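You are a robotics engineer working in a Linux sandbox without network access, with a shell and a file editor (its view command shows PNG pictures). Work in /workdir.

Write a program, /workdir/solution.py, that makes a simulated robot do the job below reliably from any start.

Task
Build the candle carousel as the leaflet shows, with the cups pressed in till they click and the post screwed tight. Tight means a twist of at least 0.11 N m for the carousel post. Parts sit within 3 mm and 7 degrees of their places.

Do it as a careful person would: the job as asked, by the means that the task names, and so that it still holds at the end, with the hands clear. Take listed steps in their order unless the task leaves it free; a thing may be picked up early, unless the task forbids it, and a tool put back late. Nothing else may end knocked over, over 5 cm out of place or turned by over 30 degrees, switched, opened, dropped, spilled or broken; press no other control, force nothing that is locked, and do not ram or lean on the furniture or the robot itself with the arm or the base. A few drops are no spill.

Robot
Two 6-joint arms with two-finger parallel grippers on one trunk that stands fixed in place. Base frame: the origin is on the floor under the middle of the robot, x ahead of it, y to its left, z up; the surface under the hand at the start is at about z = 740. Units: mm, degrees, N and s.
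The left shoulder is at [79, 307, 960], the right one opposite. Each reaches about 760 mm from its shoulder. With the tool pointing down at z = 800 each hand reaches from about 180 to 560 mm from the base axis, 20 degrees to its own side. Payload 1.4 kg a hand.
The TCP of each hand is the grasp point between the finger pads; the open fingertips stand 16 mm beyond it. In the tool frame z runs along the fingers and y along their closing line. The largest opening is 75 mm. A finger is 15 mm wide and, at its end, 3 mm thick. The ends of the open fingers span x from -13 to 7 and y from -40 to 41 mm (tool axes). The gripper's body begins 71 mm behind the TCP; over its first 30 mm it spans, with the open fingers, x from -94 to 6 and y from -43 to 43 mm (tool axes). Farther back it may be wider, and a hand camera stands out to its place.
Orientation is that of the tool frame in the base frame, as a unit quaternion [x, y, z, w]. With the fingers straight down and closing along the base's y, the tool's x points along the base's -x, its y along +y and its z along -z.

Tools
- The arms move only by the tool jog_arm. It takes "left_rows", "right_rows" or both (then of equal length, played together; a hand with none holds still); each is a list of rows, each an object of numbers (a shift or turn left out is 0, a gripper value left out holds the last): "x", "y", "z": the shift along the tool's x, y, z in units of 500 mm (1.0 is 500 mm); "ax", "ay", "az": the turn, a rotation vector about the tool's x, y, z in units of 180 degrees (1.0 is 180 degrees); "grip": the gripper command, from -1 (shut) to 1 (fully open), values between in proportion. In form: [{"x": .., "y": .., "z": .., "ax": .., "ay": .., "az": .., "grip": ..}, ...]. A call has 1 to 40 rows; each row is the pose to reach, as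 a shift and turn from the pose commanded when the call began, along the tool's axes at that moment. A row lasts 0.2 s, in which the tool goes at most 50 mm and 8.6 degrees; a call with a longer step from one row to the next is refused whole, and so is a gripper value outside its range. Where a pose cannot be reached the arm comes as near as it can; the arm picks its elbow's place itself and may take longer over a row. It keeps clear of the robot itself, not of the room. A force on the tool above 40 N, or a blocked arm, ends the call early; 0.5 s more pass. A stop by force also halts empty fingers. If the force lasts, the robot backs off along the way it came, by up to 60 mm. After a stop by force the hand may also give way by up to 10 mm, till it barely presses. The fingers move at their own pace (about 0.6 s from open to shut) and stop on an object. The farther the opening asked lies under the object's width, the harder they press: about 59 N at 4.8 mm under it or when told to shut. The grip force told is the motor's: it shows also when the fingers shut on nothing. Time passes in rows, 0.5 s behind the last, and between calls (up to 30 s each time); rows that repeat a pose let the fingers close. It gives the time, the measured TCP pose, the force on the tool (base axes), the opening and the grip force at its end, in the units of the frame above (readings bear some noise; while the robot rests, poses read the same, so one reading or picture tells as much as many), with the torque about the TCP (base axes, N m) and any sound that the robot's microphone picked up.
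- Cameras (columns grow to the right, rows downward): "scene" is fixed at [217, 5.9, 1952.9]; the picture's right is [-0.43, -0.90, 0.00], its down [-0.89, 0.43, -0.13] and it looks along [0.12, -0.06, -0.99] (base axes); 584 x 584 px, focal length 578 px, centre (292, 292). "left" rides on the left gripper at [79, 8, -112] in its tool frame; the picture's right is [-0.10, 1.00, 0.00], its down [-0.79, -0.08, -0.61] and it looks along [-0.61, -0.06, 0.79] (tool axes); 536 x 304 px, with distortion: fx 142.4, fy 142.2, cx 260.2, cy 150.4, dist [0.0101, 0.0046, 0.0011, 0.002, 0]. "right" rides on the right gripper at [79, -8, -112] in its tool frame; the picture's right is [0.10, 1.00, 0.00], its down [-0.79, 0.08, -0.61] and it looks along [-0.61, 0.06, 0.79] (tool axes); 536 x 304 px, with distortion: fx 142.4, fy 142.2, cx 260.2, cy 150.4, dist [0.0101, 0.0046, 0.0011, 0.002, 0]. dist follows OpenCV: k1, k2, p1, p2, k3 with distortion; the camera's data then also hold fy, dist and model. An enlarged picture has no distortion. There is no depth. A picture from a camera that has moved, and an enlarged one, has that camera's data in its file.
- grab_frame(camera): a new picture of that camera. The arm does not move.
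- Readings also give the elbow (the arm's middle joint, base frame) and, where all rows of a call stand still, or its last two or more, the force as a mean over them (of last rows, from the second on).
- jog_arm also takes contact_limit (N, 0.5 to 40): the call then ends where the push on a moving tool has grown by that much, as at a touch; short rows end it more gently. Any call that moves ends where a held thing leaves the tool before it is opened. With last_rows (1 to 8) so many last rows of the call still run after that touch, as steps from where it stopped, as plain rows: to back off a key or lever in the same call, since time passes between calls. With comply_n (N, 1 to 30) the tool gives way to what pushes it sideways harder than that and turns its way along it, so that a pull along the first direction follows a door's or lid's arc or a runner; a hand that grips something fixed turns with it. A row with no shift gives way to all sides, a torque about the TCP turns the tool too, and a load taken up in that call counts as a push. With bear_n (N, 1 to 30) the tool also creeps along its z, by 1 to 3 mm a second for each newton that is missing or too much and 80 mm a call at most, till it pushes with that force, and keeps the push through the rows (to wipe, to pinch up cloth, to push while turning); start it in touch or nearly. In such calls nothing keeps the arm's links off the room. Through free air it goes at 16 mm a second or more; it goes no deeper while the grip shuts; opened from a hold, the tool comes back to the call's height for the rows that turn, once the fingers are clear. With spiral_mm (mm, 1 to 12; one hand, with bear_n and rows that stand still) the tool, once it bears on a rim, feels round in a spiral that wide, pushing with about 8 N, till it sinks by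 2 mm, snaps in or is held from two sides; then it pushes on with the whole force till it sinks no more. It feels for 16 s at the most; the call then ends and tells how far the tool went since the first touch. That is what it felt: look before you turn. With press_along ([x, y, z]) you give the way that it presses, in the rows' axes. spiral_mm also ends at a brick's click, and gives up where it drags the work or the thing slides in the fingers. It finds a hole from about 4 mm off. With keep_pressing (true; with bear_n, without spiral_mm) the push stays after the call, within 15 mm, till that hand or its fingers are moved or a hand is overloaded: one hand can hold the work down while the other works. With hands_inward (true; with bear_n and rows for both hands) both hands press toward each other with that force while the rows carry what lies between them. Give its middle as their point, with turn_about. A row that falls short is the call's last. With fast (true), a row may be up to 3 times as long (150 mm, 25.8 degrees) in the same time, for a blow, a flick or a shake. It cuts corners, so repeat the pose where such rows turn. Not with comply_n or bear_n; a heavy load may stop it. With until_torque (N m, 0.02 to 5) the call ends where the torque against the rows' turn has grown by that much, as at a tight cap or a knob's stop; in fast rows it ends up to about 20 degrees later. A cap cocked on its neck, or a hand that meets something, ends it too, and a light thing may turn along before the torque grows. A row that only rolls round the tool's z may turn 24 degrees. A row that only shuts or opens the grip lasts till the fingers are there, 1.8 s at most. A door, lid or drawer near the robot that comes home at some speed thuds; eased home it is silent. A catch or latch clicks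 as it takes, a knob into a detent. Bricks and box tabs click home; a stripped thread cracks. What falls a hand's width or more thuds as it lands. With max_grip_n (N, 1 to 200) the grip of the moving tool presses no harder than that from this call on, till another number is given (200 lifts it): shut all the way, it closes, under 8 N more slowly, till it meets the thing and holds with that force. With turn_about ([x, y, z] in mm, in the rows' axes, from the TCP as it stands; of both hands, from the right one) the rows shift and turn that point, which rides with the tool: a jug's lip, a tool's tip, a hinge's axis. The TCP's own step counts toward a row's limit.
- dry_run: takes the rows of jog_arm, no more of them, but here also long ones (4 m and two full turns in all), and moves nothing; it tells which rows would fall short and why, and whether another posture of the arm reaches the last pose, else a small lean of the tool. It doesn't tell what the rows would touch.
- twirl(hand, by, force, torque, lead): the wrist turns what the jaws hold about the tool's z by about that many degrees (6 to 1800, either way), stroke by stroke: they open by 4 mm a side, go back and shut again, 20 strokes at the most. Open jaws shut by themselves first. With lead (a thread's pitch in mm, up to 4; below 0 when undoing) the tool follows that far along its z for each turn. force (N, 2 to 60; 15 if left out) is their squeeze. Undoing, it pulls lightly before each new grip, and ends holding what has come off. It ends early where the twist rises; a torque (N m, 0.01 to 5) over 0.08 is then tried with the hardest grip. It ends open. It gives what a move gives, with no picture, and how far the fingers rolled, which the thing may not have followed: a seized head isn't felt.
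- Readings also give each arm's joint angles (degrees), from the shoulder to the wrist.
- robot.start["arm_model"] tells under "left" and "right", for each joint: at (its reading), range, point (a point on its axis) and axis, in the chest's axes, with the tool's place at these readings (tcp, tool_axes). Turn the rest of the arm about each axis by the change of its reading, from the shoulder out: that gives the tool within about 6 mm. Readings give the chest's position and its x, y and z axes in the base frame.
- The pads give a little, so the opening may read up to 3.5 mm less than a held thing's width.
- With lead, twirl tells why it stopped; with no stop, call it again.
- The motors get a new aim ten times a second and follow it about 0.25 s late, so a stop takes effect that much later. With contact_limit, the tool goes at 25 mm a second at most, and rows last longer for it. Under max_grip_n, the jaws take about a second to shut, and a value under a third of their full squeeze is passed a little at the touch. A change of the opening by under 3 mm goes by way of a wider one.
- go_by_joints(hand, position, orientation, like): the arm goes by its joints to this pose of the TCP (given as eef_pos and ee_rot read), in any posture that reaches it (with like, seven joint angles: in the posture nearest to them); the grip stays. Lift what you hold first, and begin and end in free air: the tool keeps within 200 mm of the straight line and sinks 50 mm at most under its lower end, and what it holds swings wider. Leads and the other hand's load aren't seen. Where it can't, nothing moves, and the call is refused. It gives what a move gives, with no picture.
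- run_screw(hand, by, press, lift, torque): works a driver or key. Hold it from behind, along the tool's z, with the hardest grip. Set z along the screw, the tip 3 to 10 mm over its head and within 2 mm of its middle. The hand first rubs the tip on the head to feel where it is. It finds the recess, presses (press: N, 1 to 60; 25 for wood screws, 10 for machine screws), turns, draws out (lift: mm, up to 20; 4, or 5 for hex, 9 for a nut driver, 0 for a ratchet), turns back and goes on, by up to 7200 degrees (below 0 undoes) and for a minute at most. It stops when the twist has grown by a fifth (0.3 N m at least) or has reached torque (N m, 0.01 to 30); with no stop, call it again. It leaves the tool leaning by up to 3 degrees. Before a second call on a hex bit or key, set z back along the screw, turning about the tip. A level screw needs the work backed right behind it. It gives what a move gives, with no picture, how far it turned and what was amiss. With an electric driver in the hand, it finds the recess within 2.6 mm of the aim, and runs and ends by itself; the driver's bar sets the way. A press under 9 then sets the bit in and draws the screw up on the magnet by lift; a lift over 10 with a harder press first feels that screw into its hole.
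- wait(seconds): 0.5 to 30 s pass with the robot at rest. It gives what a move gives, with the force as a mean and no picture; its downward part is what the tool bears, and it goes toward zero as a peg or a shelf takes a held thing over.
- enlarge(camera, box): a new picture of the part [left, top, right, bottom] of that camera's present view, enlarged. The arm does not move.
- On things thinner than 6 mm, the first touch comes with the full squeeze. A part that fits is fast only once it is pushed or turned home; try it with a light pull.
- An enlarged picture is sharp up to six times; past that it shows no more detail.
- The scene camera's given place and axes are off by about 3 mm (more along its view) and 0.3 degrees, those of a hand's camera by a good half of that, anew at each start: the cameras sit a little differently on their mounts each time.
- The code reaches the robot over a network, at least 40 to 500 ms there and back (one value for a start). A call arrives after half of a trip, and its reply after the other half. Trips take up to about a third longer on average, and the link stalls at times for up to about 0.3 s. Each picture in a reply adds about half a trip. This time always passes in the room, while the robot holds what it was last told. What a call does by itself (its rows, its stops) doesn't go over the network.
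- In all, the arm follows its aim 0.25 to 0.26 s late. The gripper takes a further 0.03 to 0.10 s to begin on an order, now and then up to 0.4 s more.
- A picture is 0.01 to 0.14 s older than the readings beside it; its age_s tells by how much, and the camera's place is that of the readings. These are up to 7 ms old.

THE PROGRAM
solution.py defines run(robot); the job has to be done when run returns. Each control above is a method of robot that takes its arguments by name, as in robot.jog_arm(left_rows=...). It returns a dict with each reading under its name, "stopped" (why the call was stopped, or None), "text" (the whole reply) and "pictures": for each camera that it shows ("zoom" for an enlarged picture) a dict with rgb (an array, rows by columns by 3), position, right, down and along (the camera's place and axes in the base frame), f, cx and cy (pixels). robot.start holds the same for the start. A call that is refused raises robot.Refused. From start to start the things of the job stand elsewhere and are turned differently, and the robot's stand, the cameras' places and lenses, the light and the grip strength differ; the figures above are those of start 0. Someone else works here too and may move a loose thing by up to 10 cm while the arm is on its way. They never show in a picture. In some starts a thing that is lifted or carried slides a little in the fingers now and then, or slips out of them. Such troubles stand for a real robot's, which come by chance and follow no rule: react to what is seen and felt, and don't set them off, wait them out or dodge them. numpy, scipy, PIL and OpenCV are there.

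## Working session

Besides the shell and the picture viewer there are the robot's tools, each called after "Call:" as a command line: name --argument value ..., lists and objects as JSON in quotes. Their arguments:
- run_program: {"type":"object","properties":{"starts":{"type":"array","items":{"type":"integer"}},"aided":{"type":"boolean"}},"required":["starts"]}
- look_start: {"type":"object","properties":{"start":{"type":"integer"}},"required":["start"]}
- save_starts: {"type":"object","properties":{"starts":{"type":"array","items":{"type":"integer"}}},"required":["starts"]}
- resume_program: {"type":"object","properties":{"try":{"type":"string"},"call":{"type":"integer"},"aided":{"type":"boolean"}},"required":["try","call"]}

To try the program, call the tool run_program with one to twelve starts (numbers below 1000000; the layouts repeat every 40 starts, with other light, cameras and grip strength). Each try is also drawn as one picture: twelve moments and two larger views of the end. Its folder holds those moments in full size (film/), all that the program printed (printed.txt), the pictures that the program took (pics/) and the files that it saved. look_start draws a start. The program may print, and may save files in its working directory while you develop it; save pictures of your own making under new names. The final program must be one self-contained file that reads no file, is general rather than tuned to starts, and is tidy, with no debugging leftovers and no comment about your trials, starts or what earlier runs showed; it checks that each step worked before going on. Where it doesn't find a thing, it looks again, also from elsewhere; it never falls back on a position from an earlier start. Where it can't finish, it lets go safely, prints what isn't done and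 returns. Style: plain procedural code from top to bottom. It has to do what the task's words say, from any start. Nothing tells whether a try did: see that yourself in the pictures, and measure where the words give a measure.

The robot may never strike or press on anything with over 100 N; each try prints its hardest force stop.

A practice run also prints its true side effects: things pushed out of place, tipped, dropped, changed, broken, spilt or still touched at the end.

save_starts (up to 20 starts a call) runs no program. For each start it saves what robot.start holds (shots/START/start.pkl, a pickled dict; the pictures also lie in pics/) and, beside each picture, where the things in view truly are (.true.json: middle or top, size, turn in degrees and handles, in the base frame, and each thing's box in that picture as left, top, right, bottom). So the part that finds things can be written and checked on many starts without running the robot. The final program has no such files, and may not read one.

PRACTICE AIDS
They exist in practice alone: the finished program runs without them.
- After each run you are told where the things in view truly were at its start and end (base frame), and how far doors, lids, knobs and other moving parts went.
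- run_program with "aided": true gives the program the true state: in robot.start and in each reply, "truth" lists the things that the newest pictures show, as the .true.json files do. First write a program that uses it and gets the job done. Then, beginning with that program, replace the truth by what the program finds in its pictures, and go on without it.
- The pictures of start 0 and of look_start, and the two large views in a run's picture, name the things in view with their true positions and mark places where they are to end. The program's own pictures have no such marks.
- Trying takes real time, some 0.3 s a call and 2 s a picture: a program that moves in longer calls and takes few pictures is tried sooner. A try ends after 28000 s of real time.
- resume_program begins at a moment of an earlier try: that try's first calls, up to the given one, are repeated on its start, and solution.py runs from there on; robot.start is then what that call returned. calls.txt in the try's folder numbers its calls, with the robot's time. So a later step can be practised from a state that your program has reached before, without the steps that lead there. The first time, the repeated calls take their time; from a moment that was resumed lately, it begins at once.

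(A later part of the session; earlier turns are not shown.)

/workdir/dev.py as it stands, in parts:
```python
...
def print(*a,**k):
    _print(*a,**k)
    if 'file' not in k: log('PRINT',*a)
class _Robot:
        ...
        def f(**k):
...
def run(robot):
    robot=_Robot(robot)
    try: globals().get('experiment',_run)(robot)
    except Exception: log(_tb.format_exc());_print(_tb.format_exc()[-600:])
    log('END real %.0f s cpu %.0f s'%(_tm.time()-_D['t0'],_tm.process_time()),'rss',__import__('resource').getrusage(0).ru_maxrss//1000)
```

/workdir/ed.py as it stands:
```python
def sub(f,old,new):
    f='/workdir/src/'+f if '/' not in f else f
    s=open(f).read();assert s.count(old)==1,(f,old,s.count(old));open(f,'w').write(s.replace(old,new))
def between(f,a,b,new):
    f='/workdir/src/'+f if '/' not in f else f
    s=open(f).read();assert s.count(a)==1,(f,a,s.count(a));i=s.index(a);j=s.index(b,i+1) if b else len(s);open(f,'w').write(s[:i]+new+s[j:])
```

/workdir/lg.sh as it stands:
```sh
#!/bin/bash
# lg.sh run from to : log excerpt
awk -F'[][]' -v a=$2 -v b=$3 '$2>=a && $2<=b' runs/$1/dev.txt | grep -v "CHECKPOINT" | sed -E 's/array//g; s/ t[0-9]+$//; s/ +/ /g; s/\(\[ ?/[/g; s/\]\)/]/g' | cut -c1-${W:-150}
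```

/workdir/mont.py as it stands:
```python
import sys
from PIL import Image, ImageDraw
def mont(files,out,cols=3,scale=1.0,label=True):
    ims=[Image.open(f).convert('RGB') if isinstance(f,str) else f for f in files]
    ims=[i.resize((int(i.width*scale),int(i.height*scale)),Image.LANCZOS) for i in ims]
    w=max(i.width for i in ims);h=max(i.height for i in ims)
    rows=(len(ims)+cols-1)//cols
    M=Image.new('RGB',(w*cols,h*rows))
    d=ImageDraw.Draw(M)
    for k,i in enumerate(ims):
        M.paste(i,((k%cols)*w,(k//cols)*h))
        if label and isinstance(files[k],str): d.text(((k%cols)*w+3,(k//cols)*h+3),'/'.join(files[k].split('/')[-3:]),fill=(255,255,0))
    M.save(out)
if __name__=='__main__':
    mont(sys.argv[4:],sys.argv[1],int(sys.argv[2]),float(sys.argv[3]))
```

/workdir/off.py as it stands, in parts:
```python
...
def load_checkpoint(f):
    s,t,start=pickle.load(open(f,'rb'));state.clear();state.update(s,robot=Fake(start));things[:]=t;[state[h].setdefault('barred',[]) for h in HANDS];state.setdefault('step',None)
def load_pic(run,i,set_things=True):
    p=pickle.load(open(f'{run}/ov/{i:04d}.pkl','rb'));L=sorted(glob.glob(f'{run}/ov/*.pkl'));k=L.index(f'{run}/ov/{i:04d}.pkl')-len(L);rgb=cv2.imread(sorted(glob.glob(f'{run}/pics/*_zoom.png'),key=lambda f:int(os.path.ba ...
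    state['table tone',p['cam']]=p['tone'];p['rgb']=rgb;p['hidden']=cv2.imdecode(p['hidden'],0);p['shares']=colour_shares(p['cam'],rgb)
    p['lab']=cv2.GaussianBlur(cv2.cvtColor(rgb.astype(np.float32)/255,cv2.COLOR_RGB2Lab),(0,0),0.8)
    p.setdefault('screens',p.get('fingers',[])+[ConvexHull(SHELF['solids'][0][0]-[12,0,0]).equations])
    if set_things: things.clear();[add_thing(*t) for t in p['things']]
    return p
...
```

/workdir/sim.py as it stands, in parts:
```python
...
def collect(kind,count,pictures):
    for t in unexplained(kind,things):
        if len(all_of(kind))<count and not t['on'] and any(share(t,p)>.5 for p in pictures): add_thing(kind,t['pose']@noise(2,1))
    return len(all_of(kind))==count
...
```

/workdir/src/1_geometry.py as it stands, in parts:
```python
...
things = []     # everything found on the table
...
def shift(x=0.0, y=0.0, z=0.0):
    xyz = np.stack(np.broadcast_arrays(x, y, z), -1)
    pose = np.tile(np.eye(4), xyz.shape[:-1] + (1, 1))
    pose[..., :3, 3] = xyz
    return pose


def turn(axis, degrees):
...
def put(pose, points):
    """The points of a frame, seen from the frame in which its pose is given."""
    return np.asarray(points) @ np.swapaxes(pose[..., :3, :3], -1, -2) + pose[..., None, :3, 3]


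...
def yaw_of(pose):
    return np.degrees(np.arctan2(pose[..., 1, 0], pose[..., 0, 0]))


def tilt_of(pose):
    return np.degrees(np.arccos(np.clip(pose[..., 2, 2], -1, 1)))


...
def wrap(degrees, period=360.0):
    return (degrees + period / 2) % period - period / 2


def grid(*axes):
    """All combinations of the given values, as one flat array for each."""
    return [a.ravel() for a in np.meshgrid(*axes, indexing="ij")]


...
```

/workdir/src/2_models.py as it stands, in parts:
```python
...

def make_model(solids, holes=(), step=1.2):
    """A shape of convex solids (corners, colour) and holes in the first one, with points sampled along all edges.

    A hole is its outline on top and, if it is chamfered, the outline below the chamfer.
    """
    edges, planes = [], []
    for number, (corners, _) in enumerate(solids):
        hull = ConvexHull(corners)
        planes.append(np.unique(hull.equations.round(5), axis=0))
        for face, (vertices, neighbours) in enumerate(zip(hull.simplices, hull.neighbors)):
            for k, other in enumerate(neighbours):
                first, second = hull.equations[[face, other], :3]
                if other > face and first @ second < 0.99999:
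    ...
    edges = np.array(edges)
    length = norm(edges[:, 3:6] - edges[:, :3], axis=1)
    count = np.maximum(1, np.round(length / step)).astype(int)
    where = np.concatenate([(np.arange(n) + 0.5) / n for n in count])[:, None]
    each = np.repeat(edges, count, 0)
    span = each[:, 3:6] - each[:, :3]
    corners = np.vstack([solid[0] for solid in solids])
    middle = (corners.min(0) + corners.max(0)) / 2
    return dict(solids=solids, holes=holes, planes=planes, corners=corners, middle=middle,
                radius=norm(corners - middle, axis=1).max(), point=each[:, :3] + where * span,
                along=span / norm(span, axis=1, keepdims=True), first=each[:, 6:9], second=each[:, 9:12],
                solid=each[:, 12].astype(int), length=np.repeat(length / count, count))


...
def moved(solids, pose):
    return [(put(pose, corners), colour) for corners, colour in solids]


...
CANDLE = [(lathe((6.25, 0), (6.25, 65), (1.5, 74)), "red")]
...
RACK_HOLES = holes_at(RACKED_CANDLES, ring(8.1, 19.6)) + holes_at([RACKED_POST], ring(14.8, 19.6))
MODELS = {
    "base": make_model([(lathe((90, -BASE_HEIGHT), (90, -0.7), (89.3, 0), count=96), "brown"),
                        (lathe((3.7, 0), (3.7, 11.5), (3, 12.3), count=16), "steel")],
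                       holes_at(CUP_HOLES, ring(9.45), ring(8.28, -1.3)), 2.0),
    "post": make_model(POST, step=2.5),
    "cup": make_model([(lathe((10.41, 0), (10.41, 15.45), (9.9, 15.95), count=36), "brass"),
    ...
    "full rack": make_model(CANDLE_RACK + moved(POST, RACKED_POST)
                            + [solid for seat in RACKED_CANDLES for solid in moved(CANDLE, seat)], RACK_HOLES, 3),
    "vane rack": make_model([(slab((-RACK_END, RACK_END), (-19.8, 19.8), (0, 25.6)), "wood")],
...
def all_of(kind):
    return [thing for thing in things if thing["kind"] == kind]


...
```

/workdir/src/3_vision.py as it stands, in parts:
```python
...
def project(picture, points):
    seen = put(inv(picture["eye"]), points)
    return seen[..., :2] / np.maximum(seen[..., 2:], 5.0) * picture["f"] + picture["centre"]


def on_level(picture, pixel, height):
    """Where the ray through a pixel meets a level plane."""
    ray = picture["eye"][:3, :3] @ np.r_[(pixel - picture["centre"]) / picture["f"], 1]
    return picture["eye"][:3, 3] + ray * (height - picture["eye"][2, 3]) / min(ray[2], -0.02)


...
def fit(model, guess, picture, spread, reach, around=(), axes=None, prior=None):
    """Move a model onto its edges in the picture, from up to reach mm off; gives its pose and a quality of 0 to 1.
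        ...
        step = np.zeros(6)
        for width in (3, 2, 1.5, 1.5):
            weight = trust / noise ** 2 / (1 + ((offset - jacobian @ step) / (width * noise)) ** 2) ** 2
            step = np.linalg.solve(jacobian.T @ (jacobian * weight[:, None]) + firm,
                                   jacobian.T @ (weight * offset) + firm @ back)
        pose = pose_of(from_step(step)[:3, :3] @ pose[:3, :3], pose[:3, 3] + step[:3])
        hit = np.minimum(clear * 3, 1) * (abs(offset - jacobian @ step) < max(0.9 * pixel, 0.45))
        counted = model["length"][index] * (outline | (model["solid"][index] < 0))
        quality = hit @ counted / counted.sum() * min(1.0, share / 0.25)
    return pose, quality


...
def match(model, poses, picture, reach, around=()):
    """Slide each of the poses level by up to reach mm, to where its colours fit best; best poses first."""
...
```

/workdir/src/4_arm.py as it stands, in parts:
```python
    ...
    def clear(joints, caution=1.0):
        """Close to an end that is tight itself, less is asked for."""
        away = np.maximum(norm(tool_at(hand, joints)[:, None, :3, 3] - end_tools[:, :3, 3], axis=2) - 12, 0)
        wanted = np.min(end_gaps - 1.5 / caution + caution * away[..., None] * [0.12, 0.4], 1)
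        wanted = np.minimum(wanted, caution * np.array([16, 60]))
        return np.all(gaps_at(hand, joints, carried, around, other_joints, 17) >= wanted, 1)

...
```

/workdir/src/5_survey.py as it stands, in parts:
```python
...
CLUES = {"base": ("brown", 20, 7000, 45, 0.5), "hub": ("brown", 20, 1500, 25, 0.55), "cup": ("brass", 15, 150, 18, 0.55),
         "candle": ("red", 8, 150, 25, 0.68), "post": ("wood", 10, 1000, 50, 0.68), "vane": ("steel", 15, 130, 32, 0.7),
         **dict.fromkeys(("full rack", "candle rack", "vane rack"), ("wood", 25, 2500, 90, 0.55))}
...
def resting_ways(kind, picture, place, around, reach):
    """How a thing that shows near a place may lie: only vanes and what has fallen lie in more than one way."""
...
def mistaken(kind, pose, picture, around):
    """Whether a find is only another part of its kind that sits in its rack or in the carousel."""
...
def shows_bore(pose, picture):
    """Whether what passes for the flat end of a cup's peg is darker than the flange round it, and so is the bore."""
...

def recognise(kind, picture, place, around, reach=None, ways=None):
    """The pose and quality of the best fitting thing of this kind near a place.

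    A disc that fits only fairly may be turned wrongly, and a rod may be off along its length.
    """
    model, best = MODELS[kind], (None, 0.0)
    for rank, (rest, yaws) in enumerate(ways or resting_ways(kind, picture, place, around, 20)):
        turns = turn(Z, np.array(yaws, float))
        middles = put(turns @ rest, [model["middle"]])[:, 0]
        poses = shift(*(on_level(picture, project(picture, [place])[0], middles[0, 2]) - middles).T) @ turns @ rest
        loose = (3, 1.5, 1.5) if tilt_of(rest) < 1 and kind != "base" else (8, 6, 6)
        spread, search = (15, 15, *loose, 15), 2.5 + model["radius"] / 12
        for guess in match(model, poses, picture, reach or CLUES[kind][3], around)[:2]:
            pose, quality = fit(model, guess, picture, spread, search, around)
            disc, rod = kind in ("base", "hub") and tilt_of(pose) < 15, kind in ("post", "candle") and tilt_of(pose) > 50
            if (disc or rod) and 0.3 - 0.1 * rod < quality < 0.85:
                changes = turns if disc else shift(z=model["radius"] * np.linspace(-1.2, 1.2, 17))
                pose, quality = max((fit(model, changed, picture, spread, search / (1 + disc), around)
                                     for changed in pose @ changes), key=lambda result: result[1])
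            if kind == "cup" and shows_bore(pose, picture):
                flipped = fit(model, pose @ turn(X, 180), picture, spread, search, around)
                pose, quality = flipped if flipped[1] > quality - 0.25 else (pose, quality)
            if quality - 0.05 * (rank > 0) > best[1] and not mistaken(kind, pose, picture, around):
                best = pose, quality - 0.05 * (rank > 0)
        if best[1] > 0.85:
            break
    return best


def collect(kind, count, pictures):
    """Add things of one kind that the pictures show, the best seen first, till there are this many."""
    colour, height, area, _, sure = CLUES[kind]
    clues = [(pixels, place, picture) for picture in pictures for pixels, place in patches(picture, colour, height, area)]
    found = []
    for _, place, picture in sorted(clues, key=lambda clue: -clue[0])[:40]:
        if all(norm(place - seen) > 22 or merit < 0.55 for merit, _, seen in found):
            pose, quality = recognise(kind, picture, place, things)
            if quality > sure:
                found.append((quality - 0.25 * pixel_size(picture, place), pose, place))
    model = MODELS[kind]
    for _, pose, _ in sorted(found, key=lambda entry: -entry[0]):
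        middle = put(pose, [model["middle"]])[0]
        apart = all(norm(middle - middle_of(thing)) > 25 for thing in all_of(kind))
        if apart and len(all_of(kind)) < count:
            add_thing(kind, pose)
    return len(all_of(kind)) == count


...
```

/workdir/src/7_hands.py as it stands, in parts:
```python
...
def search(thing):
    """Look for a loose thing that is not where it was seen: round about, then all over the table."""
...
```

```bash
cd /workdir && for s in 20 21 22 23 24 25 26 27 28 29; do grep -h "THING candle rack" runs/042_start$s/dev.txt | cut -c1-100; done; python mont.py /tmp/m.png 3 0.75 runs/042_start24/ov/0039_*fullrack* runs/042_start24/ov/0040_*fullrack* runs/042_start24/ov/0037_*fullrack* runs/042_start20/ov/0039_*fullrack* runs/042_start28/ov/0037_*fullrack* runs/042_start28/ov/0039_*fullrack*; W=150 ./lg.sh 042_start20 63 110 | grep -v TEXT | cut -c1-160 | grep -v "THING [vc][au][np]" | head -40
```

```text
[63] THING candle rack [558.  306.5 752.8] [93. -0. -0.]  
[63] THING candle rack [396.9 214.3 748.5] [-107.   -1.   -0.]  
[63] THING candle rack [539.2 292.6 751.4] [-101.   -0.   -1.]  
[63] THING candle rack [531.   84.  754.2] [-93.   0.   0.]  
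[63] THING candle rack [454.2 264.1 750.6] [69. -1.  0.]  
[63] THING candle rack [475.3  89.2 747.9] [-89.   1.  -0.]  
[63] THING candle rack [400.5 201.8 749.2] [-92.   0.  -1.]  
[69] THING candle rack [389.3 205.8 749.9] [-78.   0.   0.]  
[63] THING candle rack [487.1 252.8 754.4] [78. -1. -0.]  
[63] THING candle rack [572.6 157.8 750. ] [-82.   0.  -1.]  
[63] recognise base pic 63 [ 464. -106. 756.] q 0.87 ([463. , -106.4, 756.2], [47., 0., 0.])
[63] costs [20. 44. 43. 44. 44. 45. 45. 44. 42. 44. 43. 44. 45. 45.]
[63] offsets [-0.97 0.3 -0.17 1.78 2.28 0.23] [ 2.5 0.5 -3.4] [ 0.68 0.25 -1.47 -1.57 -1.3 1.34] [-2.5 -0.5 -4.1] [ 463.81 -105.85] 137.2
[63] THING base [ 463.8 -105.9 756.2] [137. 0. 0.] done 
[63] THING leaflet [828. -32. 872.5] [0. 0. 0.] 
[63] THING hub [ 288.6 -307.6 762.5] [31. 0. -0.] 
[63] THING post [553. 391.1 844.2] [93. -0. -0.] 
[63] table [ 170. -732. 1020. 532.]
[65] recognise cup pic 65 [345. 48. 752.] q 0.85 ([342.6, 54.2, 754. ], [1., 1., -0.])
[65] carry right [ 463.81 -105.85] [320. -80.] 180.0
[69] see base q 0.87 at [ 463.8 -105.4 760.5] [137.3 -0.1 -0.1] d [-0.1 0.5 0.5] rot 0.2
[72] see base q 0.90 at [ 463.5 -104.6 760.6] [137.4 -0.2 -0.1] d [-0.3 0.8 0.1] rot 0.1
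[78] load base q 0.91 first 0.91 change [-2.4 -0. -2.4 0.1 0.1 0.5] w 7.0
[80] load base q 0.92 first 0.92 change [ 0. 0.1 -0.1 -0. 0. -0.1] w 7.0
[87] recognise base pic 87 [319. -80. 756.] q 0.84 ([316.3, -82.8, 757.1], [152., -1., -0.])
[90] see post q 0.05 at [559.7 390.1 747.2] [93.4 0.2 -0.2] d [ 6.7 -1.2 -0. ] rot 0.4
[92] recognise candle rack pic 92 [558. 306. 753.] q 0.38 ([556.5, 290.7, 751.7], [-86., 0., 0.])
[94] recognise candle rack pic 94 [558. 306. 753.] q 0.84 ([561.4, 209.5, 751.6], [-86., 1., -0.])
[96] see post q 0.93 at [567.6 123. 743.9] [-86.4 0.9 -1.3] d [ 0.7 -1.8 -0.9] rot 1.2
[96] plan post left 31 pick 20 onward 10 finish 10 best pick 18 best finish 1 turn 0.0 tilts 29 30
[99] see post q 0.47 at [568.7 128.2 743.5] [-86.2 1.4 0.2] d [ 1.1 5.2 -0.4] rot 1.6
[100] see post q 0.60 at [569.7 128. 743.5] [-86.3 1.3 0.5] d [ 2.2 5. -0.4] rot 1.9
[104] see post q 0.78 at [569.6 125.1 743.7] [-86.1 0.3 0.6] d [-0.1 -2.9 0.1] rot 1.0
[110] load post q 0.87 first 0.87 change [ 1.4 0.2 2. -0.1 0.3 -0.3] w 18.8
[110] seat costs [10.]
```

View /tmp/m.png

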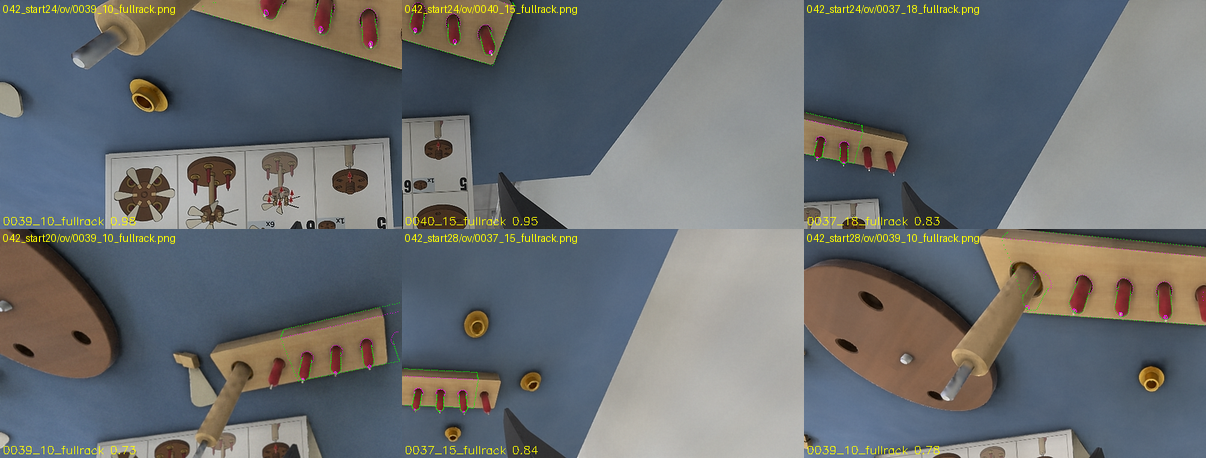

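```bash
cd /workdir && ls runs/042_start20 | head -30; ls runs | tr '\n' ' '; cat runs/042_start20/result* 2>/dev/null | head -5; sed -n 1,8p src/3_vision.py
```

```text
calls.txt
cp128.pkl
cp243.pkl
cp277.pkl
cp293.pkl
cp334.pkl
cp372.pkl
cp397.pkl
cp432.pkl
cp462.pkl
cp493.pkl
cp528.pkl
cp566.pkl
cp585.pkl
cp621.pkl
cp63.pkl
cp643.pkl
cp661.pkl
cp690.pkl
cp710.pkl
cp724.pkl
cp755.pkl
cp777.pkl
cp795.pkl
cp829.pkl
cp849.pkl
cp85.pkl
cp87.pkl
cp875.pkl
cp892.pkl
002_start0 003_start0 004_start0 004_start4 004_start9 005_start14 005_start15 005_start2 005_start3 005_start8 006_start3 007_start3 007_start6 008_start4 009_start4 010_start17 010_start4 010_start8 011_start17 011_start4 011_start8 012_start8 013_start8 014_start8 015_start8 016_start8 017_start8 018_start8 019_start4 019_start8 020_start8 021_start8 022_start8 023_start8 024_start8 025_start8 026_start8 027_start8 028_start8 029_start8 030_start8 031_start1 031_start17 031_start3 031_start8 032_start3 033_start0 033_start1 033_start17 033_start2 033_start3 033_start5 033_start8 033_start9 034_start0 034_start1 034_start12 034_start14 034_start15 034_start16 034_start2 034_start4 034_start5 034_start8 035_start15 035_start16 035_start4 036_start0 036_start1 036_start10 036_start14 036_start15 036_start17 036_start18 036_start4 036_start7 036_start8 037_start0 037_start16 037_start2 037_start4 037_start5 037_start6 038_start0 038_start16 038_start2 038_start4 038_start6 039_start0 039_start16 039_start46 039_start6 040_start42 040_start44 040_start45 040_start46 040_start48 040_start49 040_start50 040_start52 040_start55 040_start56 041_start44 042_start20 042_start21 042_start22 042_start23 042_start24 042_start25 042_start26 042_start27 042_start28 042_start29 

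# ---------------------------------------------------------------- pictures

# Log red/green, log blue/green and log brightness, each against the table's.
COLOURS = {"table": (0.0, 0.0, -0.1), "dark": (0.19, -0.2, -0.6), "white": (0.21, -0.27, 0.35),
           "wood": (0.34, -0.5, 0.3), "brown": (0.44, -0.44, -0.15), "brass": (0.43, -1.05, -0.1),
           "red": (1.05, -0.12, -0.3)}
```

```bash
cd /workdir && cat > /tmp/racks.py <<'E'
import os;os.environ['OMP_NUM_THREADS']=os.environ['OPENBLAS_NUM_THREADS']='1'
exec(open('/workdir/off.py').read())
import re
def cps(run): return sorted(glob.glob(run+'/cp*.pkl'),key=lambda f:int(f.split('cp')[-1][:-4]))
def survey_pics(run):
    n=int(re.search(r'\[(\d+)\] recognise full rack',open(run+'/dev.txt').read())[1])
    ids=sorted(int(f[-8:-4]) for f in glob.glob(run+'/ov/*.pkl'));ids=[i for i in ids if i<=n][-12:]
    return [load_pic(run,i,False) for i in ids]
def truth(run):
    load_checkpoint(cps(run)[-1]);r=all_of('candle rack')[0]['pose'];v=all_of('vane rack')[0]['pose']
    if run.endswith('042_start24'): r=shift(443,243,740)@turn(Z,-111)
    return r,v
def prepare(run):
    r,v=truth(run);load_checkpoint(cps(run)[0]);pics=survey_pics(run);things[:]=things[:2];return r,v,pics
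def err(pose,true,period=360):
    e=inv(true)@pose;return '%4.0f %3.0f %4.0f'%(*e[:2,3],wrap(yaw_of(e),period))
RUNS=sorted(glob.glob('/workdir/runs/04[02]_start*')+glob.glob('/workdir/runs/036_start*'))
def one(run):
    r,v,pics=prepare(run);t0=time.time();a=collect('full rack',1,pics);t1=time.time();b=collect('vane rack',1,pics)
    return '%s full %s (%.0f s) vane %s (%.0f s)'%(run[14:],a and err(all_of('full rack')[0]['pose'],r),t1-t0,b and err(all_of('vane rack')[0]['pose'],v,180),time.time()-t1)
if __name__=='__main__':
    from multiprocessing import Pool
    with Pool(2) as p:
        for l in p.imap(one,RUNS): print(l,flush=True)
E
timeout 570 python /tmp/racks.py
```

```text
036_start0 full    0   0    0 (3 s) vane    0   0    0 (1 s)
036_start1 full    0   0    0 (4 s) vane    0  -0    0 (0 s)
036_start10 full    0   0    0 (4 s) vane    0   0    0 (0 s)
036_start14 full    9   4 -179 (4 s) vane    0  -0    0 (1 s)
036_start15 full   -2   2    0 (3 s) vane    0   0    0 (0 s)
036_start17 full    0   0    0 (4 s) vane    0  -0    0 (1 s)
036_start18 full    0  -0    0 (3 s) vane    0   0    0 (0 s)
036_start4 full   -0   0    0 (3 s) vane   -0  -0    0 (1 s)
036_start7 full    0   0    0 (4 s) vane    0   0    0 (1 s)
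036_start8 full    0   0    0 (3 s) vane    0   0    0 (1 s)
040_start42 full  -25   2  180 (3 s) vane  -10   2   -3 (1 s)
040_start44 full   -0  -4   -1 (3 s) vane    3   1   -0 (0 s)
040_start45 full   80  -2    0 (3 s) vane   -0  -1   -1 (1 s)
040_start46 full    0   0    0 (2 s) vane    5  -4   -0 (0 s)
040_start48 full   -7  -5    0 (2 s) vane    7   2    1 (0 s)
040_start49 full   -0  -0   -0 (3 s) vane   -2  -1    0 (1 s)
040_start50 full   -0  -6   -0 (4 s) vane    4  -2   -0 (1 s)
040_start52 full    6  -2   -1 (3 s) vane   -0   2    1 (1 s)
040_start55 full   -0  -0   -0 (3 s) vane   -8  -7   -0 (0 s)
040_start56 full   -9  -0   -1 (3 s) vane    0   0    0 (1 s)
042_start20 full  -97   3  180 (5 s) vane    3   1    0 (1 s)
042_start21 full   -0  -0    0 (3 s) vane   -4   0    0 (1 s)
042_start22 full    0  -0    0 (3 s) vane   -4   1   -1 (1 s)
042_start23 full   -0   0    0 (3 s) vane    7   2    1 (1 s)
042_start24 full  -24   3  180 (4 s) vane   -1  -1    1 (1 s)
042_start25 full    0  -0    0 (3 s) vane    6   3   -1 (1 s)
042_start26 full    0   0    0 (3 s) vane   -3  -5   -0 (0 s)
042_start27 full   14   3    0 (3 s) vane    1 -11   -1 (1 s)
042_start28 full   26  -4   -3 (3 s) vane   -2  -1    1 (1 s)
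042_start29 full   -0   0    0 (3 s) vane    0  -2   -0 (1 s)
```

```bash
cd /workdir && cat > /tmp/e.py <<'E'
exec(open('/workdir/ed.py').read())
sub('2_models.py','''def make_model(solids, holes=(), step=1.2):
    """A shape of convex solids (corners, colour) and holes in the first one, with points sampled along all edges.

    A hole is its outline on top and, if it is chamfered, the outline below the chamfer.
''','''def make_model(solids, holes=(), step=1.2, telling=0.25):
    """A shape of convex solids (corners, colour) and holes in the first one, with points sampled along all edges.

    A hole is its outline on top and, if it is chamfered, the outline below the chamfer.
    Telling is the share of the shape's outline that must be in view to be sure of its pose.
''')
sub('2_models.py','''corners=corners, middle=middle,
''','''corners=corners, middle=middle, telling=telling,
''')
sub('2_models.py','''for solid in moved(CANDLE, seat)], RACK_HOLES, 3),''','''for solid in moved(CANDLE, seat)], RACK_HOLES, 3, 0.85),''')
sub('3_vision.py','''min(1.0, share / 0.25)''','''min(1.0, share / model["telling"])''')
between('5_survey.py','def recognise(','def collect(','''def look_alikes(kind, pose, quality, turns):
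    """What else a fair fit may be: a disc turned otherwise, a rod slid along, the candles' rack slid or turned round."""
    if kind in ("base", "hub") and tilt_of(pose) < 15 and 0.3 < quality < 0.85:
        return pose @ turns
    if kind in ("post", "candle") and tilt_of(pose) > 50 and 0.2 < quality < 0.85:
        return pose @ shift(z=MODELS[kind]["radius"] * np.linspace(-1.2, 1.2, 17))
    if kind == "full rack" and 0.2 < quality:
        return [pose @ turn(Z, flip) @ shift(x) for flip, x in zip(*grid((0, 180), np.arange(-120, 121, 20)))]
    return []


def recognise(kind, picture, place, around, reach=None, ways=None):
    """The pose and quality of the best fitting thing of this kind near a place."""
    model, best = MODELS[kind], (None, 0.0)
    for rank, (rest, yaws) in enumerate(ways or resting_ways(kind, picture, place, around, 20)):
        turns = turn(Z, np.array(yaws, float))
        middles = put(turns @ rest, [model["middle"]])[:, 0]
        poses = shift(*(on_level(picture, project(picture, [place])[0], middles[0, 2]) - middles).T) @ turns @ rest
        loose = (3, 1.5, 1.5) if tilt_of(rest) < 1 and kind != "base" else (8, 6, 6)
        spread, search = (15, 15, *loose, 15), 2.5 + model["radius"] / 12
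        for guess in match(model, poses, picture, reach or CLUES[kind][3], around)[:2]:
            pose, quality = fit(model, guess, picture, spread, search, around)
            pose, quality = max((fit(model, other, picture, spread, search / (1 + (kind in ("base", "hub"))), around)
                                 for other in look_alikes(kind, pose, quality, turns)),
                                key=lambda result: result[1], default=(pose, quality))
            if kind == "cup" and shows_bore(pose, picture):
                flipped = fit(model, pose @ turn(X, 180), picture, spread, search, around)
                pose, quality = flipped if flipped[1] > quality - 0.25 else (pose, quality)
            if quality - 0.05 * (rank > 0) > best[1] and not mistaken(kind, pose, picture, around):
                best = pose, quality - 0.05 * (rank > 0)
        if best[1] > 0.85:
            break
    return best


''')
E
python /tmp/e.py; cat > /tmp/racks2.py <<'E'
exec(open('/tmp/racks.py').read().split("def one")[0])
_rec=recognise;L=[]
def recognise(*a,**k):
    p,q=_rec(*a,**k);L.append((q,p));return p,q
def one(run):
    L.clear();r,v,pics=prepare(run);t0=time.time();a=collect('full rack',1,pics);t1=time.time()
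    good=lambda p:norm((inv(r)@p)[:2,3])<30 and abs(yaw_of(inv(r)@p))<8
    return '%s full %s (%.0f s) right %s wrong %s'%(run[14:],a and err(all_of('full rack')[0]['pose'],r),t1-t0,sorted([round(float(q),2) for q,p in L if q>.3 and good(p)])[::-1],sorted([round(float(q),2) for q,p in L if q>.3 and not good(p)])[::-1][:3])
from multiprocessing import Pool
with Pool(2) as p:
    for l in p.imap(one,RUNS): print(l,flush=True)
E
timeout 570 python /tmp/racks2.py
```

```text
036_start0 full    2  -1   -0 (17 s) right [0.93, 0.37, 0.35, 0.35] wrong []
036_start1 full    0  -0   -0 (11 s) right [0.79, 0.39] wrong []
036_start10 full    1  -1    0 (14 s) right [0.88, 0.6, 0.45, 0.43] wrong []
036_start14 full   29   5    1 (10 s) right [0.66] wrong [0.78, 0.59]
036_start15 full   -2   2    0 (15 s) right [0.89, 0.67, 0.52, 0.39] wrong []
036_start17 full    5  -2   -0 (16 s) right [0.82, 0.68, 0.57, 0.46] wrong []
036_start18 full   -0   0   -0 (7 s) right [0.88] wrong []
036_start4 full    4  -8   -0 (14 s) right [0.91, 0.44, 0.37] wrong []
036_start7 full   -0   0    0 (12 s) right [0.93, 0.43] wrong []
036_start8 full    0   0   -0 (9 s) right [0.84, 0.67, 0.52] wrong []
040_start42 full   -5   2   -0 (15 s) right [0.74, 0.7, 0.6, 0.45] wrong []
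040_start44 full   -1  -4   -1 (12 s) right [0.9, 0.57, 0.36] wrong []
040_start45 full    0  -3    1 (8 s) right [0.72, 0.33] wrong []
040_start46 full  -12 -11   -0 (12 s) right [0.9, 0.86, 0.3] wrong []
040_start48 full   -7  -5    0 (10 s) right [0.83, 0.65, 0.44] wrong []
040_start49 full    0   0   -0 (10 s) right [0.91, 0.68, 0.4] wrong []
040_start50 full    3  -7   -0 (12 s) right [0.83, 0.57, 0.44, 0.42] wrong []
040_start52 full    0  -1   -0 (9 s) right [0.74, 0.7, 0.68] wrong []
040_start55 full   -0  -0   -0 (12 s) right [0.9, 0.6, 0.53] wrong []
040_start56 full   -6  -3   -1 (10 s) right [0.9, 0.66, 0.35] wrong []
042_start20 full    3   2   -0 (11 s) right [0.89, 0.3] wrong []
042_start21 full  -10  -3   -0 (12 s) right [0.87, 0.62, 0.51, 0.5] wrong []
042_start22 full   -0   0    0 (12 s) right [0.78, 0.69, 0.61] wrong []
042_start23 full   -0  -0    0 (11 s) right [0.94, 0.48, 0.31] wrong []
042_start24 full   -4   2   -0 (14 s) right [0.94, 0.74, 0.67, 0.57, 0.43] wrong []
042_start25 full    0   0   -0 (6 s) right [0.93] wrong [0.63]
042_start26 full   -3   2   -0 (15 s) right [0.85, 0.7, 0.67, 0.49, 0.33] wrong []
042_start27 full   -0  -0   -0 (16 s) right [0.88, 0.71, 0.62, 0.62] wrong [0.41]
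042_start28 full   26  -4   -3 (8 s) right [0.91, 0.67, 0.3] wrong []
042_start29 full    1   1   -0 (10 s) right [0.88, 0.39, 0.36] wrong []
```

```bash
cd /workdir && W=170 ./lg.sh 042_start28 63 300 | grep -v "TEXT jog_arm head\|TEXT wait head\|THING" | cut -c1-175 | head -120
```

```text
[63] recognise base pic 63 [519. -49. 756.] q 0.92 ([520.1, -47.6, 757.3], [69., -0., -0.])
[63] costs [28. 51. 52. 50. 51. 51. 52. 51. 52. 51. 52. 50. 52. 51.]
[63] offsets [ 0.55 0.22 -0.58 -4.33 -0.53 2.68] [-3. 1.2 1.4] [-1.41 -0.05 0.44 -1.97 -0.21 -1.14] [ 3. -1.2 0.4] [518.96 -48.8 ] 69.0
[63] table [ 170. -696. 1028. 564.]
[65] recognise cup pic 65 [351. 141. 756.] q 0.80 ([349.8, 139.5, 755. ], [2., 0., 0.])
[68] recognise vane pic 68 [313. -99. 747.] q 0.95 ([310.2, -103.6, 750.3], [85., -4., -75.])
[68] carry right [518.96 -48.8 ] [420. 20.] 169.99999999999997
[71] see base q 0.76 at [519.3 -49.5 759.9] [69. -0.2 0.1] d [ 0.4 -0.7 -0.1] rot 0.2
[74] see base q 0.80 at [518.5 -48. 760.5] [69.1 -0.3 -0.1] d [-0.8 1.5 0.6] rot 0.2
[78] load base q 0.82 first 0.82 change [-0.4 0.1 -0.7 -0.5 0.7 0.4] w 6.7
[80] load base q 0.81 first 0.81 change [-0.1 -0.1 -0.1 0. 0.1 -0. ] w 6.7
[88] recognise base pic 88 [420. 18. 756.] q 0.82 ([418.2, 19.3, 755.4], [-81., 0., 0.])
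[90] see post q 0.24 at [499.2 323.5 749.4] [77.9 1.7 -1.2] d [ -5.8 -12.4 -0.1] rot 2.5
[92] recognise candle rack pic 92 [487. 253. 754.] q 0.80 ([495.4, 256.3, 755.7], [-96., 1., 0.])
[94] see post q 0.19 at [482.6 174.4 748.8] [-95.9 2.5 0.2] d [-4.1 2.5 0.4] rot 1.5
[96] see post q 0.40 at [487.4 178.2 748.3] [-95.9 0.4 -0.6] d [ 0.7 6.3 -0.1] rot 1.0
[98] recognise post pic 98 [486. 170. 837.] q 0.44 ([557. , 175.1, 752.4], [9., 79., 4.])
[100] recognise post pic 100 [486. 170. 837.] q 0.00 
[119] recognise post pic 105 [554. 141. 750.] q 0.00 
[119] recognise post pic 106 [553. 141. 750.] q 0.34 ([505.9, 200.6, 747.5], [88., 90., -27.])
[119] recognise post pic 103 [619. 91. 750.] q 0.56 ([619.9, 92.6, 745.3], [-34., 88., 176.])
[139] recognise post pic 125 [577. 190. 750.] q 0.37 ([555.4, 180.2, 761.7], [14., 81., -5.])
[139] recognise post pic 126 [578. 189. 750.] q 0.47 ([566.2, 179.6, 746.2], [-176., 78., 176.])
[139] recognise post pic 105 [554. 141. 750.] q 0.00 
[139] recognise post pic 106 [553. 141. 750.] q 0.34 ([505.9, 200.6, 747.5], [88., 90., -27.])
[139] recognise post pic 103 [619. 91. 750.] q 0.56 ([619.9, 92.6, 745.3], [-34., 88., 176.])
[167] recognise post pic 167 [457. 281. 750.] q 0.49 ([452.3, 242.2, 749.1], [27., 84., -58.])
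[167] recognise post pic 162 [452. 244. 750.] q 0.46 ([453.2, 252. , 749.2], [44., 85., 138.])
[167] recognise post pic 163 [459. 307. 750.] q 0.48 ([449.5, 223. , 754.6], [-51., 87., -135.])
[167] recognise post pic 166 [448. 210. 750.] q 0.45 ([452.7, 247.3, 749.5], [-102., 88., 173.])
[167] recognise post pic 160 [ 451. -409. 750.] q 0.77 ([457.2, -385.7, 748.3], [-35., 85., 56.])
[167] recognise post pic 125 [577. 190. 750.] q 0.37 ([555.4, 180.2, 761.7], [14., 81., -5.])
[167] recognise post pic 126 [578. 189. 750.] q 0.47 ([566.2, 179.6, 746.2], [-176., 78., 176.])
[167] recognise post pic 148 [609. 113. 750.] q 0.56 ([600.9, 121.6, 757.3], [-16., 84., 6.])
[167] recognise post pic 105 [554. 141. 750.] q 0.00 
[167] recognise post pic 106 [553. 141. 750.] q 0.34 ([505.9, 200.6, 747.5], [88., 90., -27.])
[167] recognise post pic 103 [619. 91. 750.] q 0.56 ([619.9, 92.6, 745.3], [-34., 88., 176.])
[169] recognise post pic 169 [ 457. -386. 748.] q 0.43 ([466.6, -346.8, 801.8], [-20., 88., -109.])
[171] recognise post pic 171 [ 457. -386. 748.] q 1.00 ([466.8, -311.1, 758.4], [-25., 85., 65.])
[172] see vanerack q 0.00 at [ 479.1 -361. 739.7] [89.9 0. 0. ] d [0. 0. 0.] rot 1.1
[172] TROUBLE no way was found to take the post to its place 
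[175] recognise post pic 175 [ 467. -311. 758.] q 0.91 ([466.5, -315.3, 755.8], [-78., 89., -168.])
[176] see vanerack q 0.76 at [ 476.7 -361.8 743.2] [89.6 -0.1 -0. ] d [-2.4 -0.7 3.5] rot 1.0
[176] TROUBLE no way was found to take the post to its place 
[179] recognise post pic 179 [ 466. -315. 756.] q 0.40 ([469.2, -331.7, 789.4], [85., 87., 176.])
[181] recognise post pic 181 [ 466. -315. 756.] q 0.72 ([436.3, -339.4, 797.7], [-10., 87., -99.])
[182] see vanerack q 0.79 at [ 477.7 -359. 739.6] [89.7 0.2 0. ] d [ 1. 2.8 -3.7] rot 0.3
[182] plan post right 28 pick 8 onward 43 finish 43 best pick 4 best finish 7 turn 0.0 tilts 16 75
[185] see post q 0.35 at [ 440.4 -430.9 799.3] [ -18.4 87.3 -107.6] d [4.9 5.4 0.9] rot 0.5
[186] see post q 0.43 at [ 457.2 -431.8 797.4] [ 2.3 87.4 -87.1] d [21.8 4.6 -1.1] rot 0.6
[186] TROUBLE the post is not where it was seen 
[191] recognise post pic 191 [ 436. -339. 798.] q 0.93 ([464.3, -342.7, 749.7], [125., 89., 36.])
[192] see vanerack q 0.77 at [ 476.4 -364.7 739.5] [89.3 0.2 0. ] d [-1.3 -5.7 -0. ] rot 0.3
[192] TROUBLE no way was found to take the post to its place 
[195] recognise post pic 195 [ 464. -343. 750.] q 0.52 ([464.8, -454.8, 760.9], [84., 89., 174.])
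[197] recognise post pic 197 [ 464. -343. 750.] q 0.47 ([466.6, -429.2, 776.1], [-94., 86., -4.])
[199] recognise post pic 199 [ 464. -343. 750.] q 0.81 ([463.4, -324.7, 752.5], [111., 87., 21.])
[201] recognise post pic 201 [ 463. -325. 753.] q 0.60 ([486.9, -288.8, 767.1], [101., 81., 8.])
[203] recognise post pic 203 [ 463. -325. 753.] q 0.77 ([461.5, -403.7, 750.7], [-158., 88., 113.])
[205] recognise post pic 205 [ 461. -404. 751.] q 0.39 ([479.6, -374.4, 780.3], [-93., 87., -2.])
[225] recognise post pic 214 [515. 41. 750.] q 0.85 ([487.6, 190.5, 838.6], [4., 1., -2.])
[225] recognise post pic 211 [551. 140. 750.] q 0.00 
[225] recognise post pic 209 [603. 98. 750.] q 0.86 ([488.1, 186.2, 837.8], [-6., 5., -9.])
[225] recognise post pic 215 [516. 39. 750.] q 0.84 ([487.7, 190. , 838. ], [3., 2., -2.])
[225] recognise post pic 212 [551. 140. 750.] q 0.00 
[228] recognise post pic 228 [488. 190. 839.] q 0.77 ([487.1, 186.1, 838.6], [25., 5., -11.])
[229] see candlerack q 0.89 at [496.9 253.4 740.8] [-95.8 0.1 0. ] d [ 1.4 -3.2 -1.1] rot 0.9
[229] plan post left 3 pick 7 onward 12 finish 12 best pick 5 best finish 7 turn 0.0 tilts 12 20
[232] see post q 0.81 at [490.2 169.3 745.3] [ 26. 4.5 -10.7] d [3.1 3.5 1.6] rot 1.2
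[235] see post q 0.91 at [490. 169.9 747.8] [ 26.6 4.9 -10.7] d [-0.2 0.7 2.5] rot 0.7
[241] load post q 0.94 first 0.94 change [-0.1 -0.1 -1.2 0.2 -0.1 -0.1] w 18.7
[241] seat costs [13.]
[243] load post q 0.94 first 0.94 change [ 0.2 0.1 -0.2 0.2 -0. -0.6] w 18.7
[244] see base q 0.79 at [420.6 15.4 760. ] [-81.2 0. 0. ] d [ 2.5 -3.9 0.8] rot 0.1
[246] see base q 0.79 at [420.3 14.6 759.9] [-81.3 -0. 0. ] d [-0.3 -0.7 -0. ] rot 0.2
[248] load post q 0.93 first 0.93 change [ 0. -0. -0.2 0.2 0. -0.4] w 18.7
[249] see base q 0.81 at [420.4 14.7 759.8] [-81.3 -0.1 0. ] d [ 0.1 0.1 -0.1] rot 0.1
[251] see base q 0.79 at [421.8 16.3 759.8] [-81.1 -0. 0. ] d [ 1.4 1.6 -0. ] rot 0.2
[253] see base q 0.84 at [421.5 16.4 759.9] [-81.1 -0.1 0. ] d [-0.3 0.1 0.1] rot 0.1
[255] see base q 0.82 at [420.9 15.5 759.9] [-81.2 -0.1 0. ] d [-0.6 -0.9 -0. ] rot 0.1
[258] see base q 0.82 at [420.7 15.8 759.4] [-81.1 -0.1 0. ] d [-0.2 0.4 -0.5] rot 0.1
[258] height by readings 1.1
[258] pushed post 3.0 gap 0.8 height 1.0 clicks False [0.6, -0.4, 4.6]
[261] strokes left 18 160.0
[264] see post q 0.96 at [418.4 16.4 764.6] [-126.3 0.4 0.4] d [-2.5 0.9 0.3] rot 0.6
[267] see post q 0.95 at [419. 16.3 763.8] [-126.3 0.5 0.5] d [ 0.6 -0.1 -0.9] rot 0.2
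[274] see base q 0.94 at [418.4 17.7 759.2] [-81.1 0.2 0.1] d [-2.5 2.3 -0.7] rot 0.3
[275] see post q 0.91 at [418.2 17.7 762.9] [-125.2 -0.2 0.3] d [ 1.8 -0.8 -0.1] rot 1.5
[275] stroke lag 0.3 slip 0.1 height 3.8
[277] see post q 0.94 at [419. 15.9 763.1] [-126. 0.5 0.5] d [ 0.7 -1.8 0.2] rot 1.1
[284] see base q 0.93 at [418. 17.4 759. ] [-81.3 0.2 0.1] d [-0.4 -0.3 -0.2] rot 0.2
[285] see post q 0.89 at [417.9 17.3 762.4] [-126.9 -0.1 0.2] d [-0.7 1.7 -0.6] rot 1.2
[285] stroke lag 0.6 slip -0.2 height 3.4
[287] see post q 0.94 at [418.8 16. 762.6] [-127.3 0.4 0.4] d [ 0.9 -1.3 0.2] rot 0.7
[294] see base q 0.93 at [418.7 18.4 759. ] [-81.1 0.2 0.1] d [0.7 1. 0. ] rot 0.2
[295] see post q 0.92 at [418.7 18.5 762.5] [-128.7 -0.2 0.3] d [-0.9 1.5 -0.2] rot 1.5
[295] stroke lag 0.9 slip 0.2 height 3.4
[297] see post q 0.92 at [418.8 15.8 762.8] [-129.5 0.5 0.4] d [ 0.1 -2.7 0.4] rot 1.1
```

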